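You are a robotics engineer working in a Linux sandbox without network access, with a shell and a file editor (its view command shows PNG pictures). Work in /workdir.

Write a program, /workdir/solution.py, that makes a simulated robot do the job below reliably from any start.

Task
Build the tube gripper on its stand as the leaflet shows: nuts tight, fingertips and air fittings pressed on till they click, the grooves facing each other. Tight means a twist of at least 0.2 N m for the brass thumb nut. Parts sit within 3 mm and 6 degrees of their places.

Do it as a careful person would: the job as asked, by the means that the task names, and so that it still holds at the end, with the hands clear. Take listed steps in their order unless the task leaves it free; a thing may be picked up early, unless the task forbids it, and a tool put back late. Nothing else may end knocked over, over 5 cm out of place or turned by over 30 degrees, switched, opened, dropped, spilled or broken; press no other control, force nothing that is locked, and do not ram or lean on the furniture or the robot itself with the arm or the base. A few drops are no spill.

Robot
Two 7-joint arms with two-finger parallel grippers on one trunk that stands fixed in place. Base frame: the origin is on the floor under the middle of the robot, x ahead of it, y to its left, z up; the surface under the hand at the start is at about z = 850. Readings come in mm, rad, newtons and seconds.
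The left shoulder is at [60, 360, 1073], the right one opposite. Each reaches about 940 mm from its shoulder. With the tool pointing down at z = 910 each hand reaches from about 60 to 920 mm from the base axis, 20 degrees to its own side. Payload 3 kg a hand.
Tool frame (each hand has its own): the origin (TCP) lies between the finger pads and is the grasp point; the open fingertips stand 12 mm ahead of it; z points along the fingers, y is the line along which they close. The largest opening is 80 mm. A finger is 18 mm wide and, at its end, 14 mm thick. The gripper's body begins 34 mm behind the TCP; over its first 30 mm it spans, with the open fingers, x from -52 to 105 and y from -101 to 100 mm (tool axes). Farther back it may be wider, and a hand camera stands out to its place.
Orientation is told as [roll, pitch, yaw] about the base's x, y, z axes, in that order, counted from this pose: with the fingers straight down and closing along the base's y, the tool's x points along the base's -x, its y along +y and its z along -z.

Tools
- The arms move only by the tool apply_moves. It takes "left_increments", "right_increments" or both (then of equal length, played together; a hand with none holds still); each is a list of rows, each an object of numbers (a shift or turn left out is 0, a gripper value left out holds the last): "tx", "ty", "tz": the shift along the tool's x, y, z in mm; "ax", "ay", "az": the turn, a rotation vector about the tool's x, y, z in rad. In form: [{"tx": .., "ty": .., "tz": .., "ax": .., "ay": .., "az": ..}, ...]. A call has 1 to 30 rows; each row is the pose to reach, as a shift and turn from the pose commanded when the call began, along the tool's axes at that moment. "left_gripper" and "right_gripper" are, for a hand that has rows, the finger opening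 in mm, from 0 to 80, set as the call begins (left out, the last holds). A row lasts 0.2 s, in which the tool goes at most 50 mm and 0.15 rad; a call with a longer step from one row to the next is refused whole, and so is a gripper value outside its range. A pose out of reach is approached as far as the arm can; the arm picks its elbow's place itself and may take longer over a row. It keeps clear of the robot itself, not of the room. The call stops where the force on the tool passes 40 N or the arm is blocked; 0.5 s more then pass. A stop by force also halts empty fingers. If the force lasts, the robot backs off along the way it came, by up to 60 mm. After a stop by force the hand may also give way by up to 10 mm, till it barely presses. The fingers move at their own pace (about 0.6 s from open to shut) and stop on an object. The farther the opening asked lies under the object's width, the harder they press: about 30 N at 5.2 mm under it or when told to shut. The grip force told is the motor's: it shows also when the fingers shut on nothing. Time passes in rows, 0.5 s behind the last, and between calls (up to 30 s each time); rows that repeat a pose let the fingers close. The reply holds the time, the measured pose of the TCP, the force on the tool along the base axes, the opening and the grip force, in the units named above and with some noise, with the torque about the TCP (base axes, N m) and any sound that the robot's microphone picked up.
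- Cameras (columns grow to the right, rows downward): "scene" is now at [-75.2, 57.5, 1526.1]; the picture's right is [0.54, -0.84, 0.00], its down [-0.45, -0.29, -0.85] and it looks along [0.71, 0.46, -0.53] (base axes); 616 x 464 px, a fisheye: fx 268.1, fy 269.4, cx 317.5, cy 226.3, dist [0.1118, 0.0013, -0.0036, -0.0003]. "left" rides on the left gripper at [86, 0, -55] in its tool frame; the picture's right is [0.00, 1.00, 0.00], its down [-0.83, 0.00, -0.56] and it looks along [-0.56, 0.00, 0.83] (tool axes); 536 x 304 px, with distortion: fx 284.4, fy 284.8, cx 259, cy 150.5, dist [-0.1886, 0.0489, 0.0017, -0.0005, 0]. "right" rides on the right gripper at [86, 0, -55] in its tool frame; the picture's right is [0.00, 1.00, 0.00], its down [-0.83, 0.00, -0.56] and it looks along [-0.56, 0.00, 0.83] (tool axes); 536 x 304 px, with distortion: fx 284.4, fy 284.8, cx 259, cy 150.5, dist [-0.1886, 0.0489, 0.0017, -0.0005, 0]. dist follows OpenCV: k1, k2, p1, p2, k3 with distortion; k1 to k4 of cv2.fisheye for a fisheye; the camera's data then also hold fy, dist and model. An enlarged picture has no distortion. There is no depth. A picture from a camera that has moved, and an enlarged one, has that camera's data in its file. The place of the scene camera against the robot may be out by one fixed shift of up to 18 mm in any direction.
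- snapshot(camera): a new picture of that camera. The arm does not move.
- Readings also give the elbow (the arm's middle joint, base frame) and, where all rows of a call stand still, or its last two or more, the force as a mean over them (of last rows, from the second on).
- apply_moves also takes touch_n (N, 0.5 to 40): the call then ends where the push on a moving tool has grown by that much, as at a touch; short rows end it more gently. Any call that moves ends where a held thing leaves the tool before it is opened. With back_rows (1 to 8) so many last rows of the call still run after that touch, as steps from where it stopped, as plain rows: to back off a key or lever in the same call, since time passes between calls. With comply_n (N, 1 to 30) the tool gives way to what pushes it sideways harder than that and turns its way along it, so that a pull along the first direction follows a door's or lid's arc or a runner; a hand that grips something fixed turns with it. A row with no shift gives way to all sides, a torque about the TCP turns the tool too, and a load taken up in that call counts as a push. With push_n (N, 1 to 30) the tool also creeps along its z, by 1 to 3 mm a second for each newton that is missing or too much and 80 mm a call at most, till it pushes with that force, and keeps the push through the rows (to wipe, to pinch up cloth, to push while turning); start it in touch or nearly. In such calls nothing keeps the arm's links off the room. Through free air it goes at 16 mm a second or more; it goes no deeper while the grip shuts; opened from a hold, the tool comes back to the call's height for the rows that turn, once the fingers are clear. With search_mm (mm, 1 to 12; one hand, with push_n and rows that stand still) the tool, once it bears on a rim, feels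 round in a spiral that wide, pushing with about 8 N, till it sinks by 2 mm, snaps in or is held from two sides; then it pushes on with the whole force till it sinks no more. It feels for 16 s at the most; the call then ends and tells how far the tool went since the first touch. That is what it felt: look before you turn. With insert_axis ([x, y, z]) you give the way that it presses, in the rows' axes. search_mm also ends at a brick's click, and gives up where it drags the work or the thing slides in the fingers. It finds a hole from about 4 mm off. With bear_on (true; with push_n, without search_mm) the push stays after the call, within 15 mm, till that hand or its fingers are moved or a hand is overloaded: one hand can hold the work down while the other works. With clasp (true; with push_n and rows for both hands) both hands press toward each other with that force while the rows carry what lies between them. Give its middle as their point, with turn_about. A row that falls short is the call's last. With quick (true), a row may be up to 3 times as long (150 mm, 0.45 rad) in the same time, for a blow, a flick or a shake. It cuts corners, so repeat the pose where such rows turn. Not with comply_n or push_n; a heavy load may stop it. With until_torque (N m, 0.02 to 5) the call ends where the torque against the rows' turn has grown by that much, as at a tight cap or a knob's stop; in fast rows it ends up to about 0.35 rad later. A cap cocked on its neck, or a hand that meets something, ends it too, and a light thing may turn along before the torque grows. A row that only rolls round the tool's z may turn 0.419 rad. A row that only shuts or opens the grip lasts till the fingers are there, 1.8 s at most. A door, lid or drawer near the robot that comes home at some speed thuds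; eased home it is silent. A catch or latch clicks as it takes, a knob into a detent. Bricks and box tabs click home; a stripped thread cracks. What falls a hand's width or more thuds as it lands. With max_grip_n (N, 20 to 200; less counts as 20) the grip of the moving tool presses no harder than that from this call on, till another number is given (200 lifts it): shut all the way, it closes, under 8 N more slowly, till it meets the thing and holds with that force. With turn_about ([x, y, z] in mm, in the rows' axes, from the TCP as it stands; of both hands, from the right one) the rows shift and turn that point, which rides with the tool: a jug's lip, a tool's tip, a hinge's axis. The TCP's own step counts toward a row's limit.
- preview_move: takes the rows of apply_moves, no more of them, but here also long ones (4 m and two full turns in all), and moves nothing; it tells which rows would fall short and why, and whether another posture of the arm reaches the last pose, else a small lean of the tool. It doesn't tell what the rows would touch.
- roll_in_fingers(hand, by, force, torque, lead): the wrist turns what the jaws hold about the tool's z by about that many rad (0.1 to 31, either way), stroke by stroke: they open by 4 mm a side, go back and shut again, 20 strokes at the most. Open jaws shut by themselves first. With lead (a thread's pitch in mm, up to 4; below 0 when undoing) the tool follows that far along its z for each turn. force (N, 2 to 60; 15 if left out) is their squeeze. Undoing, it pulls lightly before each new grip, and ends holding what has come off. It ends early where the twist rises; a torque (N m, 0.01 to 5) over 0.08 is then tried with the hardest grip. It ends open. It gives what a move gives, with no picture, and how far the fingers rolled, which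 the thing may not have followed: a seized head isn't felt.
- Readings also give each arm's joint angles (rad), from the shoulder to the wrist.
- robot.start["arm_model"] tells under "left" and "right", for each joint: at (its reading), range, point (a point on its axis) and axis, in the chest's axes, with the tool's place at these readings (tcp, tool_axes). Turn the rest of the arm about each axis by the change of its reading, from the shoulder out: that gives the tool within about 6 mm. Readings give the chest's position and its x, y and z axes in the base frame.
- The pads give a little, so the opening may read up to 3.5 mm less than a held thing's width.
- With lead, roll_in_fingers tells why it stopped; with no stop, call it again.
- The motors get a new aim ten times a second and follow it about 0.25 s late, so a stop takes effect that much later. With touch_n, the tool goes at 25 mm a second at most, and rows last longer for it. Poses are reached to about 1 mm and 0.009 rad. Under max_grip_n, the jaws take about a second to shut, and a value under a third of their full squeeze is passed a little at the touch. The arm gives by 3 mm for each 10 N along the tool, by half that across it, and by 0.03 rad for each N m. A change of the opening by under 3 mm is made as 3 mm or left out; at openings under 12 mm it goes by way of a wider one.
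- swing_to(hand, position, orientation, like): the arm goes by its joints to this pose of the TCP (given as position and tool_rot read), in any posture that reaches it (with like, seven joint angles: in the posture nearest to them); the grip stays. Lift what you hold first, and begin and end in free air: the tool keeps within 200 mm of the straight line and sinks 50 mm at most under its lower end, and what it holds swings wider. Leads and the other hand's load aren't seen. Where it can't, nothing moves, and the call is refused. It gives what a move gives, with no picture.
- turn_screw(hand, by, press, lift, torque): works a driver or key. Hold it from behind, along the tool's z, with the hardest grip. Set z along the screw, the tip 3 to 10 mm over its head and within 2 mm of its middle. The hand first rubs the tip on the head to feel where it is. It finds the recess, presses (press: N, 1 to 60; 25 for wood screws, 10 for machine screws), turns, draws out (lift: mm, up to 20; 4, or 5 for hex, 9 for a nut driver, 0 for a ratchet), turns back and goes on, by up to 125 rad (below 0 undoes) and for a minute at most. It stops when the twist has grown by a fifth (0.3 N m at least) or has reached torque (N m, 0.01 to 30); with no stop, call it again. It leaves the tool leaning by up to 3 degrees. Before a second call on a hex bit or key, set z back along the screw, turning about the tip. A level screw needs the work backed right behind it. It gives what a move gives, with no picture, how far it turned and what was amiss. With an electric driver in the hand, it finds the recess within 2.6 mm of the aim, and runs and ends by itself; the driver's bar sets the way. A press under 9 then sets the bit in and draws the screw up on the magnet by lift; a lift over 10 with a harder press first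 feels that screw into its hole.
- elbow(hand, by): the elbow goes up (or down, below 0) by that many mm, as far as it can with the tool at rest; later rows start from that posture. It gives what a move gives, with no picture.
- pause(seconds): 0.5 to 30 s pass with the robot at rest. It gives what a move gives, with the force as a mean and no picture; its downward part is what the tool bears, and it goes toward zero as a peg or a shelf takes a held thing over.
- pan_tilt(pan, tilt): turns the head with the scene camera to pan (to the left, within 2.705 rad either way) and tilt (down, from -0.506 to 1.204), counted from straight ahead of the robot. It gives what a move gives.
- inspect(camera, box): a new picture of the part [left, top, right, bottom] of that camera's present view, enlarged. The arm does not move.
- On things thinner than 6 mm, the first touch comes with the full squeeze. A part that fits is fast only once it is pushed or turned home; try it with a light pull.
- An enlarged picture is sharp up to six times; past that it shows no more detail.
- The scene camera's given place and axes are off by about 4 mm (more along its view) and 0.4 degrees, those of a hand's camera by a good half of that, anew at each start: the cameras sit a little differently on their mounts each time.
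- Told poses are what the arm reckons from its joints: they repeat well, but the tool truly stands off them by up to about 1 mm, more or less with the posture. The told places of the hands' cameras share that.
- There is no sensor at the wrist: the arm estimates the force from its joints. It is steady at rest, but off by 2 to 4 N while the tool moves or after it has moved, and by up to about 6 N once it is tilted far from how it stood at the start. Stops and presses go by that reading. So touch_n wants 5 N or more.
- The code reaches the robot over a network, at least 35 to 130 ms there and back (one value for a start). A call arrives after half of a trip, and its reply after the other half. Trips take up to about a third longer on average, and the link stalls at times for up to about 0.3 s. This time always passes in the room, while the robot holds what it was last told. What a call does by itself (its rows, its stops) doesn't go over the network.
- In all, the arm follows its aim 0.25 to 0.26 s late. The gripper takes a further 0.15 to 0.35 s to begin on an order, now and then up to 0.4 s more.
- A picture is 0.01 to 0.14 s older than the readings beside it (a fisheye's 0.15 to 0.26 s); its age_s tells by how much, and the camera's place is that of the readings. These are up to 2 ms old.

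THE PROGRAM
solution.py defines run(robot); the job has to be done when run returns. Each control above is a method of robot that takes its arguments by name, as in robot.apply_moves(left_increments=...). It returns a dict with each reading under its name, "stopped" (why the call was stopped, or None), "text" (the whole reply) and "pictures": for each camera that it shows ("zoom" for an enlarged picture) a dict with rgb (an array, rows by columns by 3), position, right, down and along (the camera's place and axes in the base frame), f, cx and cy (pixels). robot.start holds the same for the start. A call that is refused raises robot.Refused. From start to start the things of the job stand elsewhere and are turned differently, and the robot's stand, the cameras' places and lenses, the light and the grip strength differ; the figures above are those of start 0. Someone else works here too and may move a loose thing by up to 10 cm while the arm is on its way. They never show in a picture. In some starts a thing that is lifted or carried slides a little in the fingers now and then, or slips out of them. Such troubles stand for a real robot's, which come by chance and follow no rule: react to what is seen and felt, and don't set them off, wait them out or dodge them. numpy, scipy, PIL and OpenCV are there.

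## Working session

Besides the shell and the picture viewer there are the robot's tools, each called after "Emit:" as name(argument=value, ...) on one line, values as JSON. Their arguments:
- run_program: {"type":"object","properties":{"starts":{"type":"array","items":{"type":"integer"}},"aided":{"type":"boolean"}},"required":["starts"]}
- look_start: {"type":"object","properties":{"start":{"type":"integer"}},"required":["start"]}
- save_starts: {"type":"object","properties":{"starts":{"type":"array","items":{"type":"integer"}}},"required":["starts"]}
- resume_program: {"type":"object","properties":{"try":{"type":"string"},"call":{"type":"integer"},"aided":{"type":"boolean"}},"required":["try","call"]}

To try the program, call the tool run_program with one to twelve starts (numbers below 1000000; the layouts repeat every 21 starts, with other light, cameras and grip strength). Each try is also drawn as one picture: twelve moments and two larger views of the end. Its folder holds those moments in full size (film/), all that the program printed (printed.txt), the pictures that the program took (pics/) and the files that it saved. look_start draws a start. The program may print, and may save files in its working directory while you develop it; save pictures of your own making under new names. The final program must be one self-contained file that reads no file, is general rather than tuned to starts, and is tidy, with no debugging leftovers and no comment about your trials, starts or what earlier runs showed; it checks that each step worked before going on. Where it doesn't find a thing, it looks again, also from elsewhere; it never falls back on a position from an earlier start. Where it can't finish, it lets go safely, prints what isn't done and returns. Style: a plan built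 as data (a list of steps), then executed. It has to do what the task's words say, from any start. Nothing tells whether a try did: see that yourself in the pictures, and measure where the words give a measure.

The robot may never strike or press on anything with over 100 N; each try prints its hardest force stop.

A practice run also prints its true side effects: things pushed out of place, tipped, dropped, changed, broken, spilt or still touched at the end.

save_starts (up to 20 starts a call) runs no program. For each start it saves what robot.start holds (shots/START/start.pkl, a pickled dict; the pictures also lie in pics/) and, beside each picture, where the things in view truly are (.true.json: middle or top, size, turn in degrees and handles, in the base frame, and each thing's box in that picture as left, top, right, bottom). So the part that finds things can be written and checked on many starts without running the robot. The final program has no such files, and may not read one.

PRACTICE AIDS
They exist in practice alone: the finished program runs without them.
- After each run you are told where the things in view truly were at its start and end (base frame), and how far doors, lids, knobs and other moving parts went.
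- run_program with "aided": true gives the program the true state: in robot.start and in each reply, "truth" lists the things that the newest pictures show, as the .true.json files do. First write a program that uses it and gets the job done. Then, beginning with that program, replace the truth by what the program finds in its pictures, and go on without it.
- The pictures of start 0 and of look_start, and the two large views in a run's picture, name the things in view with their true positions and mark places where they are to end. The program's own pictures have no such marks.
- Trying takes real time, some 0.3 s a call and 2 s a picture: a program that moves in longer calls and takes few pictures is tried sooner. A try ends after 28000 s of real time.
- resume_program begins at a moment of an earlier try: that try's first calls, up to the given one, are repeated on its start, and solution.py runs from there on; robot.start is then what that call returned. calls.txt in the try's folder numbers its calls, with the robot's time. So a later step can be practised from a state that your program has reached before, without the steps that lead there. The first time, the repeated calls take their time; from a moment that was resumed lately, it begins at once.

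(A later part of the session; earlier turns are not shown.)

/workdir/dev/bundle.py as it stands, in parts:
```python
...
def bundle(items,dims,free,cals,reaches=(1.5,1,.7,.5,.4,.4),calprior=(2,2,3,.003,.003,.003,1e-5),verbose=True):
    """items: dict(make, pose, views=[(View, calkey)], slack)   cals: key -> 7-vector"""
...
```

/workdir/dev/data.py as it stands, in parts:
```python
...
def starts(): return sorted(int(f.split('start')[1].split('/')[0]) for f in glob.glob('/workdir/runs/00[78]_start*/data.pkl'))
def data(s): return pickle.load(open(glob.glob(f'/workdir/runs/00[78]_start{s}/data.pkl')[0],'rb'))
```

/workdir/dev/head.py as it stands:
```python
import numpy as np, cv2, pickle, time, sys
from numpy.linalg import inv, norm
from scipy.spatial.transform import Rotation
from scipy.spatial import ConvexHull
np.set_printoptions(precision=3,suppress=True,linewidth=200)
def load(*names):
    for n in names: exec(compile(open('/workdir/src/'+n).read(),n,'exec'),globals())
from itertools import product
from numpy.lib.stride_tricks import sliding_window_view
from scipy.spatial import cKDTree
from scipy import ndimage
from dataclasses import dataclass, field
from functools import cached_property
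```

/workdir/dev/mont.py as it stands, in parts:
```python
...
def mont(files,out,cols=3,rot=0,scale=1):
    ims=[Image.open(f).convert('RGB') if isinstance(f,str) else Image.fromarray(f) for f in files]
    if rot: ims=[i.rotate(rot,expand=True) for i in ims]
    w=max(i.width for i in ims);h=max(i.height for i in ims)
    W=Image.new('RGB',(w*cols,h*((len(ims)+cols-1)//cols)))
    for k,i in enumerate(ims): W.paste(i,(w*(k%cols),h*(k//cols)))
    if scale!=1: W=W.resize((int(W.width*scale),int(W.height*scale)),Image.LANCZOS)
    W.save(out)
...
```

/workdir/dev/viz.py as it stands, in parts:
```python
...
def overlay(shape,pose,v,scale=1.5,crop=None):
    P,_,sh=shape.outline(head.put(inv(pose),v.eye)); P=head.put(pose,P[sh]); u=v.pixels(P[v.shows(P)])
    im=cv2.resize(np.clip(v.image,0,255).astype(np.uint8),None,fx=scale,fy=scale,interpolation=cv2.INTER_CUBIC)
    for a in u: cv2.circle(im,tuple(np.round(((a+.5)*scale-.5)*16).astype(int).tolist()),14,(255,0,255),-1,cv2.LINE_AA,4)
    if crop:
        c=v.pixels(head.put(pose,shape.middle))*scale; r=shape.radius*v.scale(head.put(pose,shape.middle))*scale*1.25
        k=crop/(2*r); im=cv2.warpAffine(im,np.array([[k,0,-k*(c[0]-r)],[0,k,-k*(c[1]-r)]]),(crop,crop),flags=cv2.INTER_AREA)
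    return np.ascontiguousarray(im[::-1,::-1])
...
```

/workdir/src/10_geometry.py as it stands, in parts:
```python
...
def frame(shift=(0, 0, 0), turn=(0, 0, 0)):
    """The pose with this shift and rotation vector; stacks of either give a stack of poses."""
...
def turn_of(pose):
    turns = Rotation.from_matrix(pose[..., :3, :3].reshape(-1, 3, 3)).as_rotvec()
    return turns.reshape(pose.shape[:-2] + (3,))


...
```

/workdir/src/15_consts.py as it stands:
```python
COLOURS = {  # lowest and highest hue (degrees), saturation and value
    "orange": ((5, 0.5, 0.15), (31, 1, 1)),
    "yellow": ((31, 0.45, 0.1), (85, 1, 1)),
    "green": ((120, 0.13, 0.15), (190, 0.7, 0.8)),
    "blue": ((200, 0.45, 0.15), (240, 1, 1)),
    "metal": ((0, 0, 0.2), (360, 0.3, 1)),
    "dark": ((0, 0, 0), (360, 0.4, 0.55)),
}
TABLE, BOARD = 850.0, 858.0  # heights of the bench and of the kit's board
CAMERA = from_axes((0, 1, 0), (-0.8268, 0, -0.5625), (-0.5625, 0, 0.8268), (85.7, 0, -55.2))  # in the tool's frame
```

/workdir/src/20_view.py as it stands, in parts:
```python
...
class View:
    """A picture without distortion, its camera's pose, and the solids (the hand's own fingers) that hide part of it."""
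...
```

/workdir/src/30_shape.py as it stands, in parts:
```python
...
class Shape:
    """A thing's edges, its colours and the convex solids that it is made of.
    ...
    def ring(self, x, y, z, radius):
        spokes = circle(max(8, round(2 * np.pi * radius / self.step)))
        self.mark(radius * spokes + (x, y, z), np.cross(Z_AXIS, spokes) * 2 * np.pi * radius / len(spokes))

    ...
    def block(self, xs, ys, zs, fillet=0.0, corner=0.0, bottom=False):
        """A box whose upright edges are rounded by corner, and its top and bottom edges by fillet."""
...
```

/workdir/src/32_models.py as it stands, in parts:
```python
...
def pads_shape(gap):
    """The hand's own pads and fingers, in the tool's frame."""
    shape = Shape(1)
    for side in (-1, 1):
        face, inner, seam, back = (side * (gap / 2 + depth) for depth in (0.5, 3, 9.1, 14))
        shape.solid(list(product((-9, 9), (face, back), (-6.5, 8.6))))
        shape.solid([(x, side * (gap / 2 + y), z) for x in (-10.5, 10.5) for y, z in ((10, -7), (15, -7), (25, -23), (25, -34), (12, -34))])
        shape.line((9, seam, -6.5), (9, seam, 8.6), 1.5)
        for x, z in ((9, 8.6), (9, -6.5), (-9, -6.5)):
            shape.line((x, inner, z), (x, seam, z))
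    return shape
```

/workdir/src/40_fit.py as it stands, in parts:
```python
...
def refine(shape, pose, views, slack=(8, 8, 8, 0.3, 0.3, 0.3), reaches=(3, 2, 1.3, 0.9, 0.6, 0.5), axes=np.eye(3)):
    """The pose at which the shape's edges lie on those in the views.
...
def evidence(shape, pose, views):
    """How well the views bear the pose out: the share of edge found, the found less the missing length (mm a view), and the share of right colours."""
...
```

```bash
cd /workdir; cut -c1-330 runs/009_start6/printed.txt | sed 's/stopped in row \([0-9]*\).*tool got/STOP\1/' | head -48; tail -12 runs/009_start6/printed.txt | cut -c1-100
```

```text
True [-4.826 -0.092  1.736] [ 1.     0.249 -0.5  ]
True [ 1.146 -0.955 -0.963] [ 0.934 -0.371  0.443]
pitch 0 STOP14 z 12.00044159941126 told [437.0, 19.8, 862.5] f [-0.6  1.1 -0.9]
   z 12.00 [-0.4  0.9 -1.7] [-0.5, -0.4, 1.08]
   z 13.20 [-0.7  1.3 -2.7] [-0.69, 0.01, -0.01]
   z 14.10 [-0.7  1.4 -2.7] [-0.75, 0.11, -0.01]
   z 15.10 [-0.3  1.9 -3. ] [-0.47, 0.59, -0.34]
pitch 20 STOP11 z 14.200441599411306 told [437.4, 19.7, 864.7] f [-0.9  0.   1.8]
   z 15.10 [-1.   0.2  2.1] [-0.44, -1.1, 0.23]
   z 15.00 [-1.   0.1  2.1] [-0.47, -1.07, 0.21]
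   z 16.30 [-1.2  0.   1.5] [-0.62, -1.21, -0.38]
   z 17.10 [-0.3 -0.3  1.1] [0.24, -1.46, -0.8]
pitch 45 STOP11 z 14.800441599411215 told [437.6, 19.4, 865.3] f [ 1.   0.7 -0.5]
   z 14.50 [ 0.1 -0.1 -1.4] [-1.14, -0.81, -0.75]
   z 15.60 [ 0.5 -0.3 -1.8] [-0.72, -1.03, -1.25]
   z 16.70 [ 0.9 -0.4 -1.2] [-0.26, -1.05, -0.6]
   z 17.60 [ 0.6 -0.5 -0.9] [-0.55, -1.21, -0.36]
pitch -25 STOP11 z 14.50044159941126 told [436.2, 20.2, 865.0] f [-0.2 -0.2  0.5]
   z 14.50 [-0.3 -0.2  0.7] [1.43, -0.79, 3.19]
   z 15.70 [-0.4 -0.5  0.4] [1.3, -1.14, 3.01]
   z 16.60 [-0.3 -0.1  0.8] [1.39, -0.74, 3.42]
   z 16.60 [-0.3 -0.2  0.8] [1.37, -0.73, 3.41]
time: 57.7
left_position: [436.9, 20.2, 907.9]
left_tool_rot: [-0.004, -0.435, 0.0]
left_wrist_force: [-0.2, -1.6, 2.4]
left_torque: [0.25, -0.14, -0.15]
left_finger_gap: 29.7
left_grasp_force: 0.0
left_joint angles: [0.325, 0.106, 0.389, 2.487, -0.997, 0.377, 1.613]
left_elbow: [154.1, 295.0, 1379.0]
right_position: [420.1, -470.2, 1199.8]
right_tool_rot: [0.0, 0.003, -0.002]
right_wrist_force: [1.0, -0.1, -0.5]
right_torque: [0.09, 0.05, 0.01]
right_finger_gap: 80.1
right_grasp_force: 0.1
right_joint angles: [-0.192, -0.578, -0.079, 2.297, -0.045, 1.426, -0.251]
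right_elbow: [-43.0, -346.9, 1383.0]
left joints allow a turn about the tool's z of: [5.236, -0.349]
chest position: [-0.1, -0.1, 1073.0]
chest axes: [[1.0, 0.0, 0.0], [0.0, 1.0, 0.0], [0.0, 0.0, 1.0]]
head pan, tilt: [0.199, 0.696]
[{'name': 'air fitting', 'centre': [510.0, 139.0, 857.0], 'size': [14.0, 14.0, 28.0], 'yaw': 6.0, 'tilt': 91, 'foot_top_z': [850.0, 864.0]}, {'name': 'air fitting', 'centre': [565.0, -154.0, 865.0], 'size': [14.0, 14.0, 28.0], 'yaw': 92.0, 'tilt': 91, 'foot_top_z': [858.0, 872.0]}]
fit [510.857 139.673 857.96 ] [ 0.995  0.101 -0.026] (np.float64(0.7906900068649957), np.float64(45.08511522694238), np.float64(0.7192982456140351))
yaw 5.786517067697133 room [1.03] tcp z 864.2205977993302
None [ 0.783 -0.614 -0.697]
gap 12.3 33.9
up [-8.778  0.589 10.369] [-0.619  0.032 -0.785]
 press 8 stopped in row 9 (left hand): the force on the tool changed by as much as was asked; the co
 press 15 None [ 0.2 -0.2  9.7] 897.679350628926 [-7.679  0.864 11.349] [-0.654  0.046 -0.755] [632.
 press 25 None [ 2.6 -0.5 18.9] 897.1835243266736 [-7.853  0.963 11.34 ] [-0.656  0.031 -0.754] [632
yaw 3.037128677496753 room [1.108] tcp z 864.1927834367424
stopped in row 6 (left hand): the force on the tool changed by as much as was asked; the commanded p
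gap 12.8 33.1
gap 12.8 expected [-2.912 -0.399  7.053] [-0.827 -0.003 -0.562] seen [-3.638  0.101  7.61 ] [-0.831 
up [-4.57   0.209  8.049] [-0.821 -0.006 -0.571]
 press 8 stopped in row 1 (left hand): the force on the tool changed by as much as was asked; the co
 press 15 stopped in row 12 (left hand): the force on the tool changed by as much as was asked; the 
 press 25 stopped in row 12 (left hand): the force on the tool changed by as much as was asked; the 
```

View /workdir/runs/009_start6/a.png

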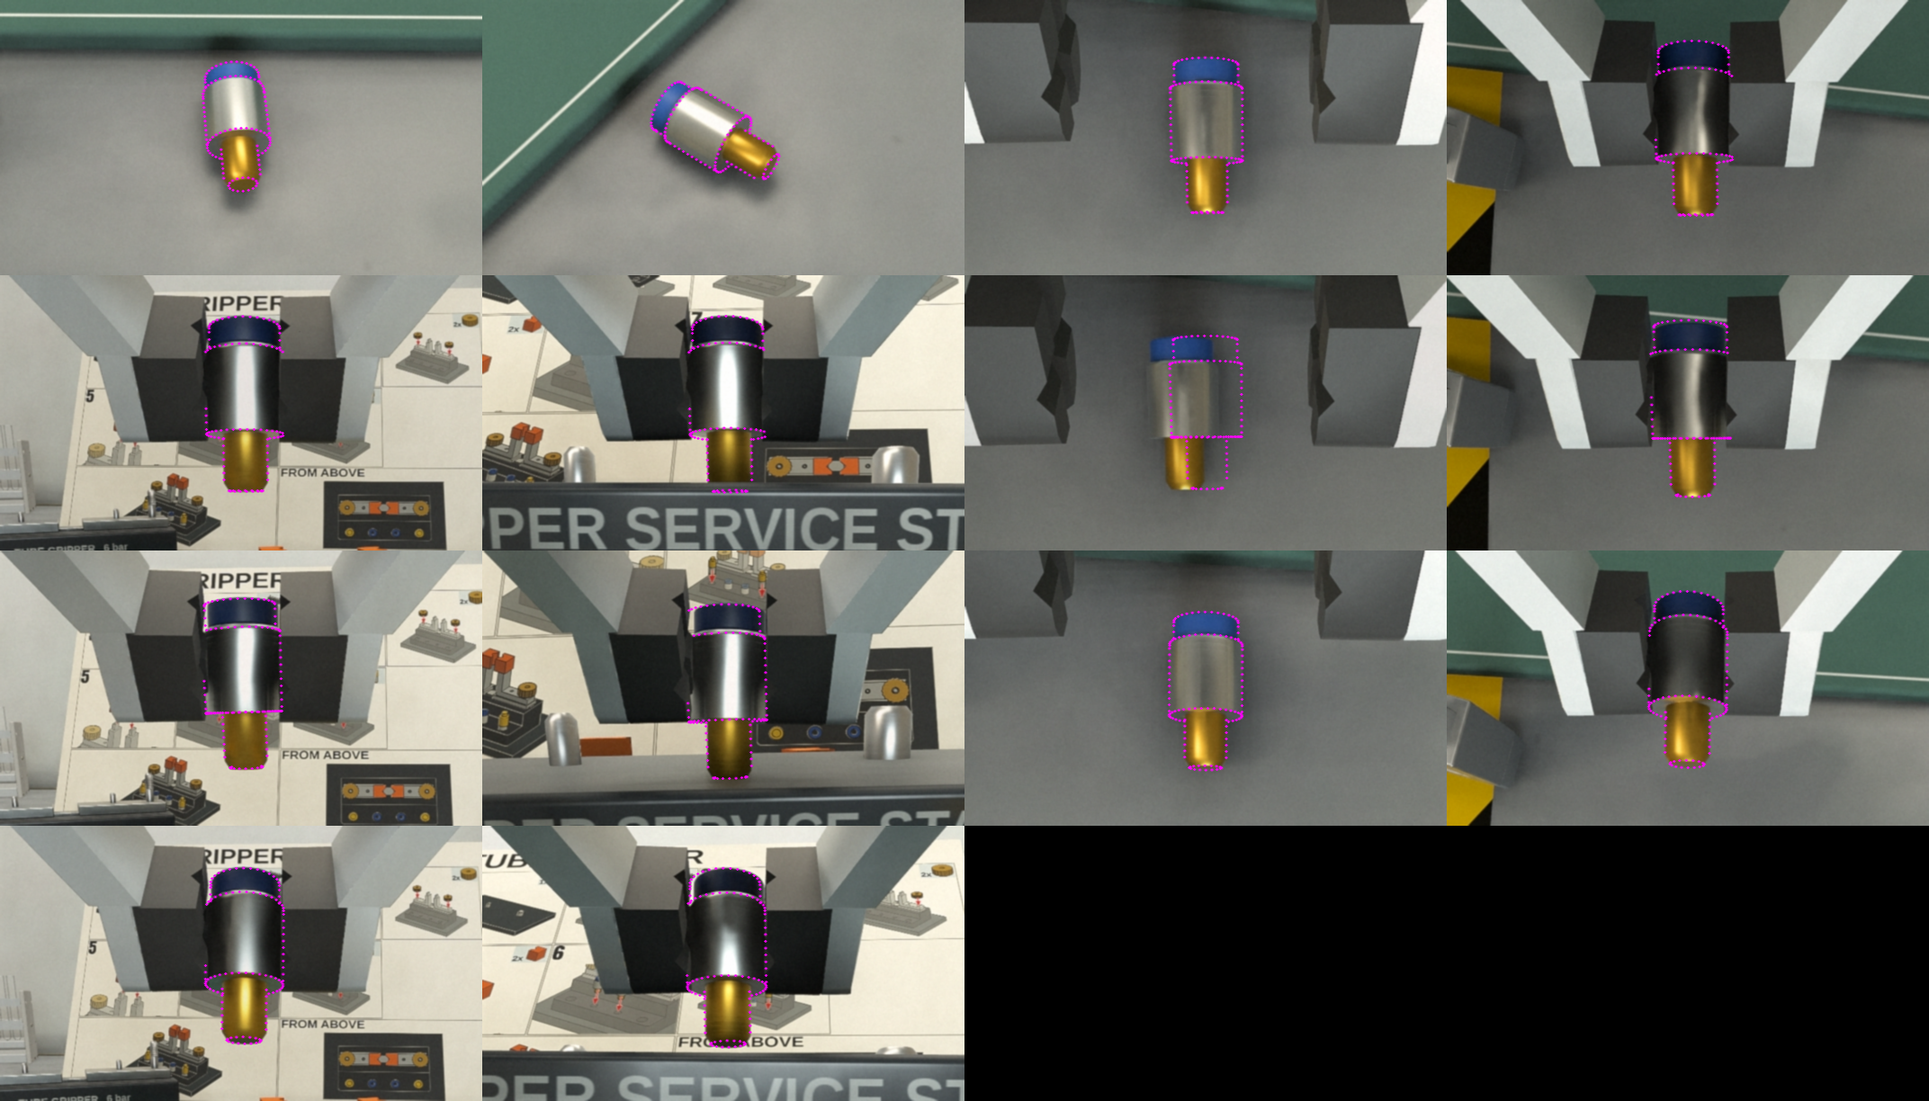

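```bash
cd /workdir; cut -c1-400 runs/009_start6/printed.txt | sed 's/stopped in row \([0-9]*\).*tool got/STOP\1/; s/np.float64//g' | sed -n 46,64p
```

```text
yaw 5.786517067697133 room [1.03] tcp z 864.2205977993302
None [ 0.783 -0.614 -0.697]
gap 12.3 33.9
gap 12.3 expected [-3.541  0.556  6.926] [-0.719  0.006 -0.695] seen [-4.124  0.082  7.192] [-0.718  0.009 -0.696] ((0.8292436413851844), (38.125106800335665), (0.5862068965517241))
up [-4.485 -0.015  7.67 ] [-0.717  0.004 -0.697]
 press 8 STOP11 [ 0.7 -1.7  1.7] 896.2845526219975 [-2.302 -0.021  6.412] [-0.76   0.012 -0.65 ] [630.267 -39.343 875.158] 0.8099622670805012
 press 15 None [ 1.3 -0.8  9.7] 896.0165511019702 [-2.913  0.281  6.87 ] [-0.75   0.023 -0.661] [631.475 -39.168 875.302] 0.7471145280668615
 press 25 None [ 0.1  2.5 19.2] 895.9111734651864 [-3.51  -0.151  7.177] [-0.741  0.012 -0.671] [632.516 -39.575 875.342] 0.8374544531292213
yaw 4.584464887111068 room [0.947] tcp z 864.6708109386607
STOP4 [ 3.404 -0.089 -3.368]
gap 12.3 33.7
gap 12.3 expected [-7.454  0.094  9.328] [-0.626  0.007 -0.78 ] seen [-6.432 -0.091  8.703] [-0.623  0.005 -0.782] ((0.7944408368156514), (37.002575187799245), (0.6551724137931034))
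up [-8.778  0.589 10.369] [-0.619  0.032 -0.785]
 press 8 STOP9 [ 1.6 -1.2  1.6] 897.7849977848472 [-7.922  0.73  11.587] [-0.655  0.044 -0.754] [632.501 -40.956 875.711] 0.8015778050808177
 press 15 None [ 0.2 -0.2  9.7] 897.679350628926 [-7.679  0.864 11.349] [-0.654  0.046 -0.755] [632.632 -41.201 875.614] 0.8097672903183937
 press 25 None [ 2.6 -0.5 18.9] 897.1835243266736 [-7.853  0.963 11.34 ] [-0.656  0.031 -0.754] [632.794 -41.869 875.401] 0.8164023660888067
yaw 3.037128677496753 room [1.108] tcp z 864.1927834367424
STOP6 [-0.12   0.313 -1.064]
gap 12.8 33.1
```

```bash
cd /workdir && sed -i 's/(-6.5, 8.6)/(-6, 9.1)/; s/(9, seam, -6.5), (9, seam, 8.6)/(9, seam, -6), (9, seam, 9.1)/; s/((9, 8.6), (9, -6.5), (-9, -6.5))/((9, 9.1), (9, -6), (-9, -6))/; s/(0.5, 3, 9.1, 14)/(0.5, 3, 8.85, 14)/' src/32_models.py && cat > dev/t8.py <<'E'
import head; head.load('10_geometry.py','15_consts.py','20_view.py','30_shape.py','32_models.py','40_fit.py')
from head import *
from data import *
from viz import *
from mont import mont
from bundle import bundle
def calib(P,idx):
    views=[View(P[i]) for i in idx]
    for v in views: v.pose=CAMERA
    pads=pads_shape(P[idx[0]]['gap'])
    fits=[refine(pads,frame(CAMERA[:3,:3]@(r,d,0)),views,slack=(3,3,3,.003,.003,.003)) for r,d in product((-3,0,3),repeat=2)]
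    b=max(fits,key=lambda p:evidence(pads,p,views)[0]); return inv(b@CAMERA)@CAMERA,evidence(pads,b,views)[0]
def board(d):
    s=Shape(8); s.block((-d['W'],d['W']),(-d['L'],d['L']),(-8,0),d['r'],4)
    s.step=4; s.block((d['x0'],d['x1']),(d['y0'],d['y1']),(0,d['h']),corner=4)
    for k,r in enumerate((4.3,4.3,6.3,6.3)): s.ring(d['hx'],d['hy']-d['dy']*k,d['h'],r)
    return s
dims=dict(W=125,L=310,r=2,x0=-77,x1=-45,y0=-283,y1=-123,h=12,hx=-61,hy=-136,dy=44)
items=[];cals={};ev=[];df=[]
for s in starts():
    D=data(s); t=[t for t in D['truth'] if 'board' in t['name']][0]
    for h in ('left','right'):
        C,e=calib(D['pads'][h],(3,4)); C2,_=calib(D['pads'][h],(1,2)); df.append((C-C2)[:3,3]); cals[s,h]=np.r_[C[:3,3],turn_of(C),0]; ev.append(e)
    if len(items)<6:
        vs=[(View(tr[1]),(s,tr[1]['hand'])) for tr in D['survey']]
        T=frame([*t['centre'][:2],858],[0,0,np.radians(t['yaw']+90)])
        items.append(dict(make=board,pose=T,views=vs,t=t,slack=(3,3,.1,.001,.001,.01)))
print(np.round(ev,2)); print(np.mean(df,0),np.std(df,0)); A=np.array(list(cals.values())); print(A.mean(0),A.std(0))
pickle.dump(cals,open('cals.pkl','wb'))
cv=bundle(items,dims,list(dims),dict(cals),reaches=(5,4,3,2,2,2),calprior=(30,30,30,.003,.003,.003,.001))
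for it in items: print(it['pose'][:3,3]-it['t']['centre'])
it=items[0]; mont([overlay(board(dims),it['pose'],cv(v,cals[k]),1.2) for v,k in it['views']],'/tmp/a.png',3)
E
cd dev; python3 t8.py
```

```text
[0.75 0.83 0.89 0.89 0.88 0.84 0.81 0.86 0.75 0.93 0.83 0.85 0.85 0.79 0.69 0.78 0.78 0.9  0.87 0.72 0.87 0.74 0.84 0.78 0.79 0.81 0.8  0.87]
[ 0.083 -0.23  -0.588] [0.437 0.083 0.175]
[ 0.217  0.066  1.385 -0.     0.     0.     0.   ] [1.75  1.528 1.904 0.    0.    0.001 0.   ]
median res mm 0.228 {'W': (124.54, 0.26), 'L': (310.66, 0.29), 'r': (0.6, 0.77), 'x0': (-78.63, 0.16), 'x1': (-48.47, 0.16), 'y0': (-281.88, 0.27), 'y1': (-122.19, 0.2), 'h': (14.27, 0.38), 'hx': (-63.67, 0.18), 'hy': (-135.09, 0.24), 'dy': (43.94, 0.09)}
[ 0.027  0.02  -2.   ]
[-0.206  0.629 -1.999]
[-0.529  0.061 -2.   ]
[ 0.313 -0.936 -2.001]
[-0.219 -0.024 -2.001]
[-0.459 -0.006 -1.999]
```

View /tmp/a.png

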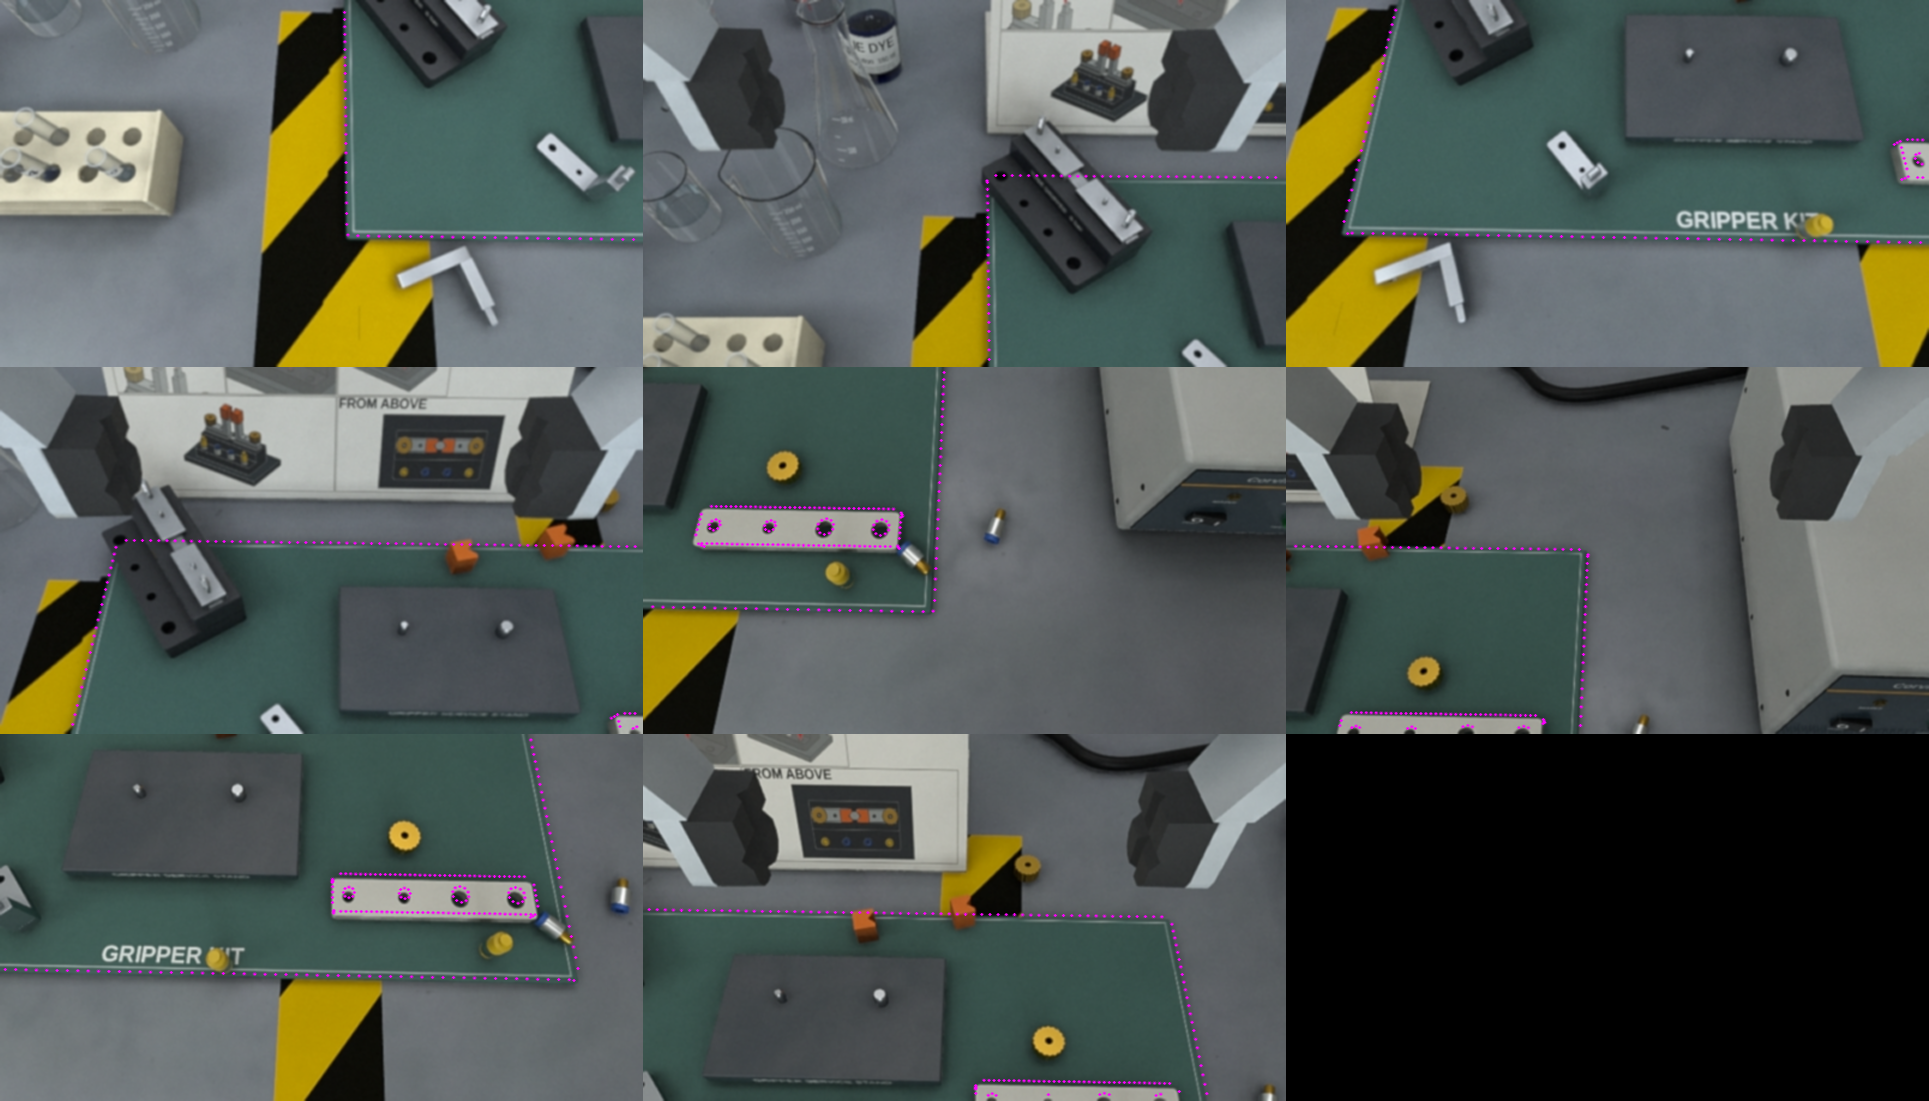

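```bash
cd /workdir; ls; ls src dev runs; wc -l src/*; cat src/10_geometry.py src/15_consts.py src/20_view.py
```

```text
dev
pics
runs
shots
solution.py
src
start0
dev:
__pycache__
bundle.py
cals.pkl
collect.py
data.py
exp1.py
head.py
meas1.py
meas2.py
models0.py
mont.py
pm.py
show1.py
t1.py
t2.py
t3.py
t4.py
t5.py
t6.py
t7.py
t8.py
v0.py
viz.py
xlib.py

runs:
002_start1
003_start4
004_start4
005_start4
006_start4
007_start13
007_start18
007_start7
007_start9
008_start0
008_start1
008_start10
008_start11
008_start12
008_start15
008_start16
008_start17
008_start2
008_start5
008_start6
008_start8
009_start6

src:
10_geometry.py
15_consts.py
20_view.py
25_stereo.py
30_shape.py
32_models.py
40_fit.py
50_chain.py
55_arm.py
   74 src/10_geometry.py
   10 src/15_consts.py
   66 src/20_view.py
   35 src/25_stereo.py
   93 src/30_shape.py
   94 src/32_models.py
  100 src/40_fit.py
   55 src/50_chain.py
   94 src/55_arm.py
  621 total
# ---------------------------------------------------------------- poses (4 x 4 matrices, mm)

DOWN = np.diag([-1.0, 1.0, -1.0])
X_AXIS, Y_AXIS, Z_AXIS = np.eye(3)


def frame(shift=(0, 0, 0), turn=(0, 0, 0)):
    """The pose with this shift and rotation vector; stacks of either give a stack of poses."""
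    shift, turn = np.broadcast_arrays(np.asarray(shift, float), np.asarray(turn, float))
    pose = np.zeros(shift.shape[:-1] + (4, 4))
    pose[..., :3, :3] = Rotation.from_rotvec(turn.reshape(-1, 3).copy()).as_matrix().reshape(shift.shape[:-1] + (3, 3))
    pose[..., :3, 3] = shift
    pose[..., 3, 3] = 1
    return pose


def spin(axis, angle):
    return frame(turn=np.multiply.outer(angle, axis))


def from_axes(x, y, z, origin=(0, 0, 0)):
    u, _, vt = np.linalg.svd(np.column_stack([x, y, z]))
    pose = frame(origin)
    pose[:3, :3] = u @ vt
    return pose


def from_reading(position, angles):
    return from_axes(*(Rotation.from_euler("xyz", angles).as_matrix() @ DOWN).T, position)


def to_angles(pose):
    return Rotation.from_matrix(pose[:3, :3] @ DOWN).as_euler("xyz")


def put(pose, points):
    """Points (n x 3, or one) carried by a pose or by each of a stack of poses."""
    points = np.asarray(points, float)
    origin = pose[..., None, :3, 3] if points.ndim > 1 else pose[..., :3, 3]
    return points @ np.swapaxes(pose[..., :3, :3], -1, -2) + origin


def turn_of(pose):
    turns = Rotation.from_matrix(pose[..., :3, :3].reshape(-1, 3, 3)).as_rotvec()
    return turns.reshape(pose.shape[:-2] + (3,))


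def moved(pose, shift):
    """The pose shifted along the base axes."""
    return frame(shift) @ pose


def unit(vectors):
    vectors = np.asarray(vectors, float)
    return vectors / np.maximum(norm(vectors, axis=-1, keepdims=True), 1e-9)


def between(a, b, share):
    """The pose (or poses) that share of the way from a to b."""
    step = inv(a) @ b
    return a @ frame(np.multiply.outer(share, step[:3, 3]), np.multiply.outer(share, turn_of(step)))


def heading(vector):
    return np.arctan2(vector[1], vector[0])


def tipped_to(pose, own_axis, direction):
    """The pose turned about its origin, by the shortest way, till own_axis lies along direction."""
    axis = pose[:3, :3] @ own_axis
    cross = np.cross(axis, direction)
    result = spin(unit(cross), np.arctan2(norm(cross), axis @ direction)) @ pose
    result[:3, 3] = pose[:3, 3]
    return result
COLOURS = {  # lowest and highest hue (degrees), saturation and value
    "orange": ((5, 0.5, 0.15), (31, 1, 1)),
    "yellow": ((31, 0.45, 0.1), (85, 1, 1)),
    "green": ((120, 0.13, 0.15), (190, 0.7, 0.8)),
    "blue": ((200, 0.45, 0.15), (240, 1, 1)),
    "metal": ((0, 0, 0.2), (360, 0.3, 1)),
    "dark": ((0, 0, 0), (360, 0.4, 0.55)),
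}
TABLE, BOARD = 850.0, 858.0  # heights of the bench and of the kit's board
CAMERA = from_axes((0, 1, 0), (-0.8268, 0, -0.5625), (-0.5625, 0, 0.8268), (85.7, 0, -55.2))  # in the tool's frame
# ---------------------------------------------------------------- pictures

class View:
    """A picture without distortion, its camera's pose, and the solids (the hand's own fingers) that hide part of it."""

    def __init__(self, picture, correction=np.eye(4), blinds=()):
        self.pose = from_axes(picture["right"], picture["down"], picture["along"], picture["position"]) @ correction
        self.focal, self.centre = picture["f"], np.array([picture["cx"], picture["cy"]])
        self.size = np.array(picture["rgb"].shape[1::-1])
        self.image = cv2.GaussianBlur(picture["rgb"].astype(np.float32), (0, 0), 0.7)
        self.blinds = blinds

    @property
    def eye(self):
        return self.pose[:3, 3]

    def pixels(self, points):
        local = (points - self.eye) @ self.pose[:3, :3]
        return self.focal * local[..., :2] / np.maximum(local[..., 2:], 1) + self.centre

    def scale(self, points):
        """Pixels to the millimetre at these points."""
        return self.focal / np.maximum((points - self.eye) @ self.pose[:3, 2], 1)

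    def on_level(self, pixels, height):
        rays = (pixels - self.centre) / self.focal @ self.pose[:3, :2].T + self.pose[:3, 2]
        return self.eye + rays * ((height - self.eye[2]) / rays[..., 2])[..., None]

    def shows(self, points):
        pixels = self.pixels(points)
        return ((pixels > 4) & (pixels < self.size - 5)).all(-1) & ~hidden(points, self.eye, self.blinds)

    def colours(self, pixels):
        if not len(pixels):
            return np.zeros(pixels.shape[:-1] + (3,), np.float32)
        grid = pixels.astype(np.float32).reshape(len(pixels), -1, 2)
        found = cv2.remap(self.image, grid, None, cv2.INTER_LINEAR, borderMode=cv2.BORDER_REPLICATE)
        return found.reshape(pixels.shape[:-1] + (3,))


def hull(corners):
    """The planes (outward normal, offset) of the convex solid round these corners."""
    planes = ConvexHull(corners).equations
    return planes[np.unique(planes.round(3), axis=0, return_index=True)[1]]


def hidden(points, eye, solids):
    """Which points the eye cannot see because one of the convex solids is in the way; both may be stacked."""
    result = np.zeros(points.shape[:-1], bool)
    for planes in solids:
        here = points @ planes[:, :3].T + planes[:, 3] + 0.1
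        there = (eye @ planes[:, :3].T + planes[:, 3] + 0.1)[..., None, :]
        cut = here / (here - there + 1e-9)
        enters = np.where(here > 0, np.where(there < 0, cut, 2), 0).max(-1)
        leaves = np.where((there > 0) & (here <= 0), cut, 1).min(-1)
        result |= enters < leaves
    return result


def coloured(rgb, name):
    """Which of these colours go by that name."""
    if not rgb.size:
        return np.zeros(rgb.shape[:-1], bool)
    hsv = cv2.cvtColor(np.float32(rgb).reshape(-1, 1, 3) / 255, cv2.COLOR_RGB2HSV).reshape(rgb.shape)
    low, high = COLOURS[name]
    return ((hsv >= low) & (hsv <= high)).all(-1)
```

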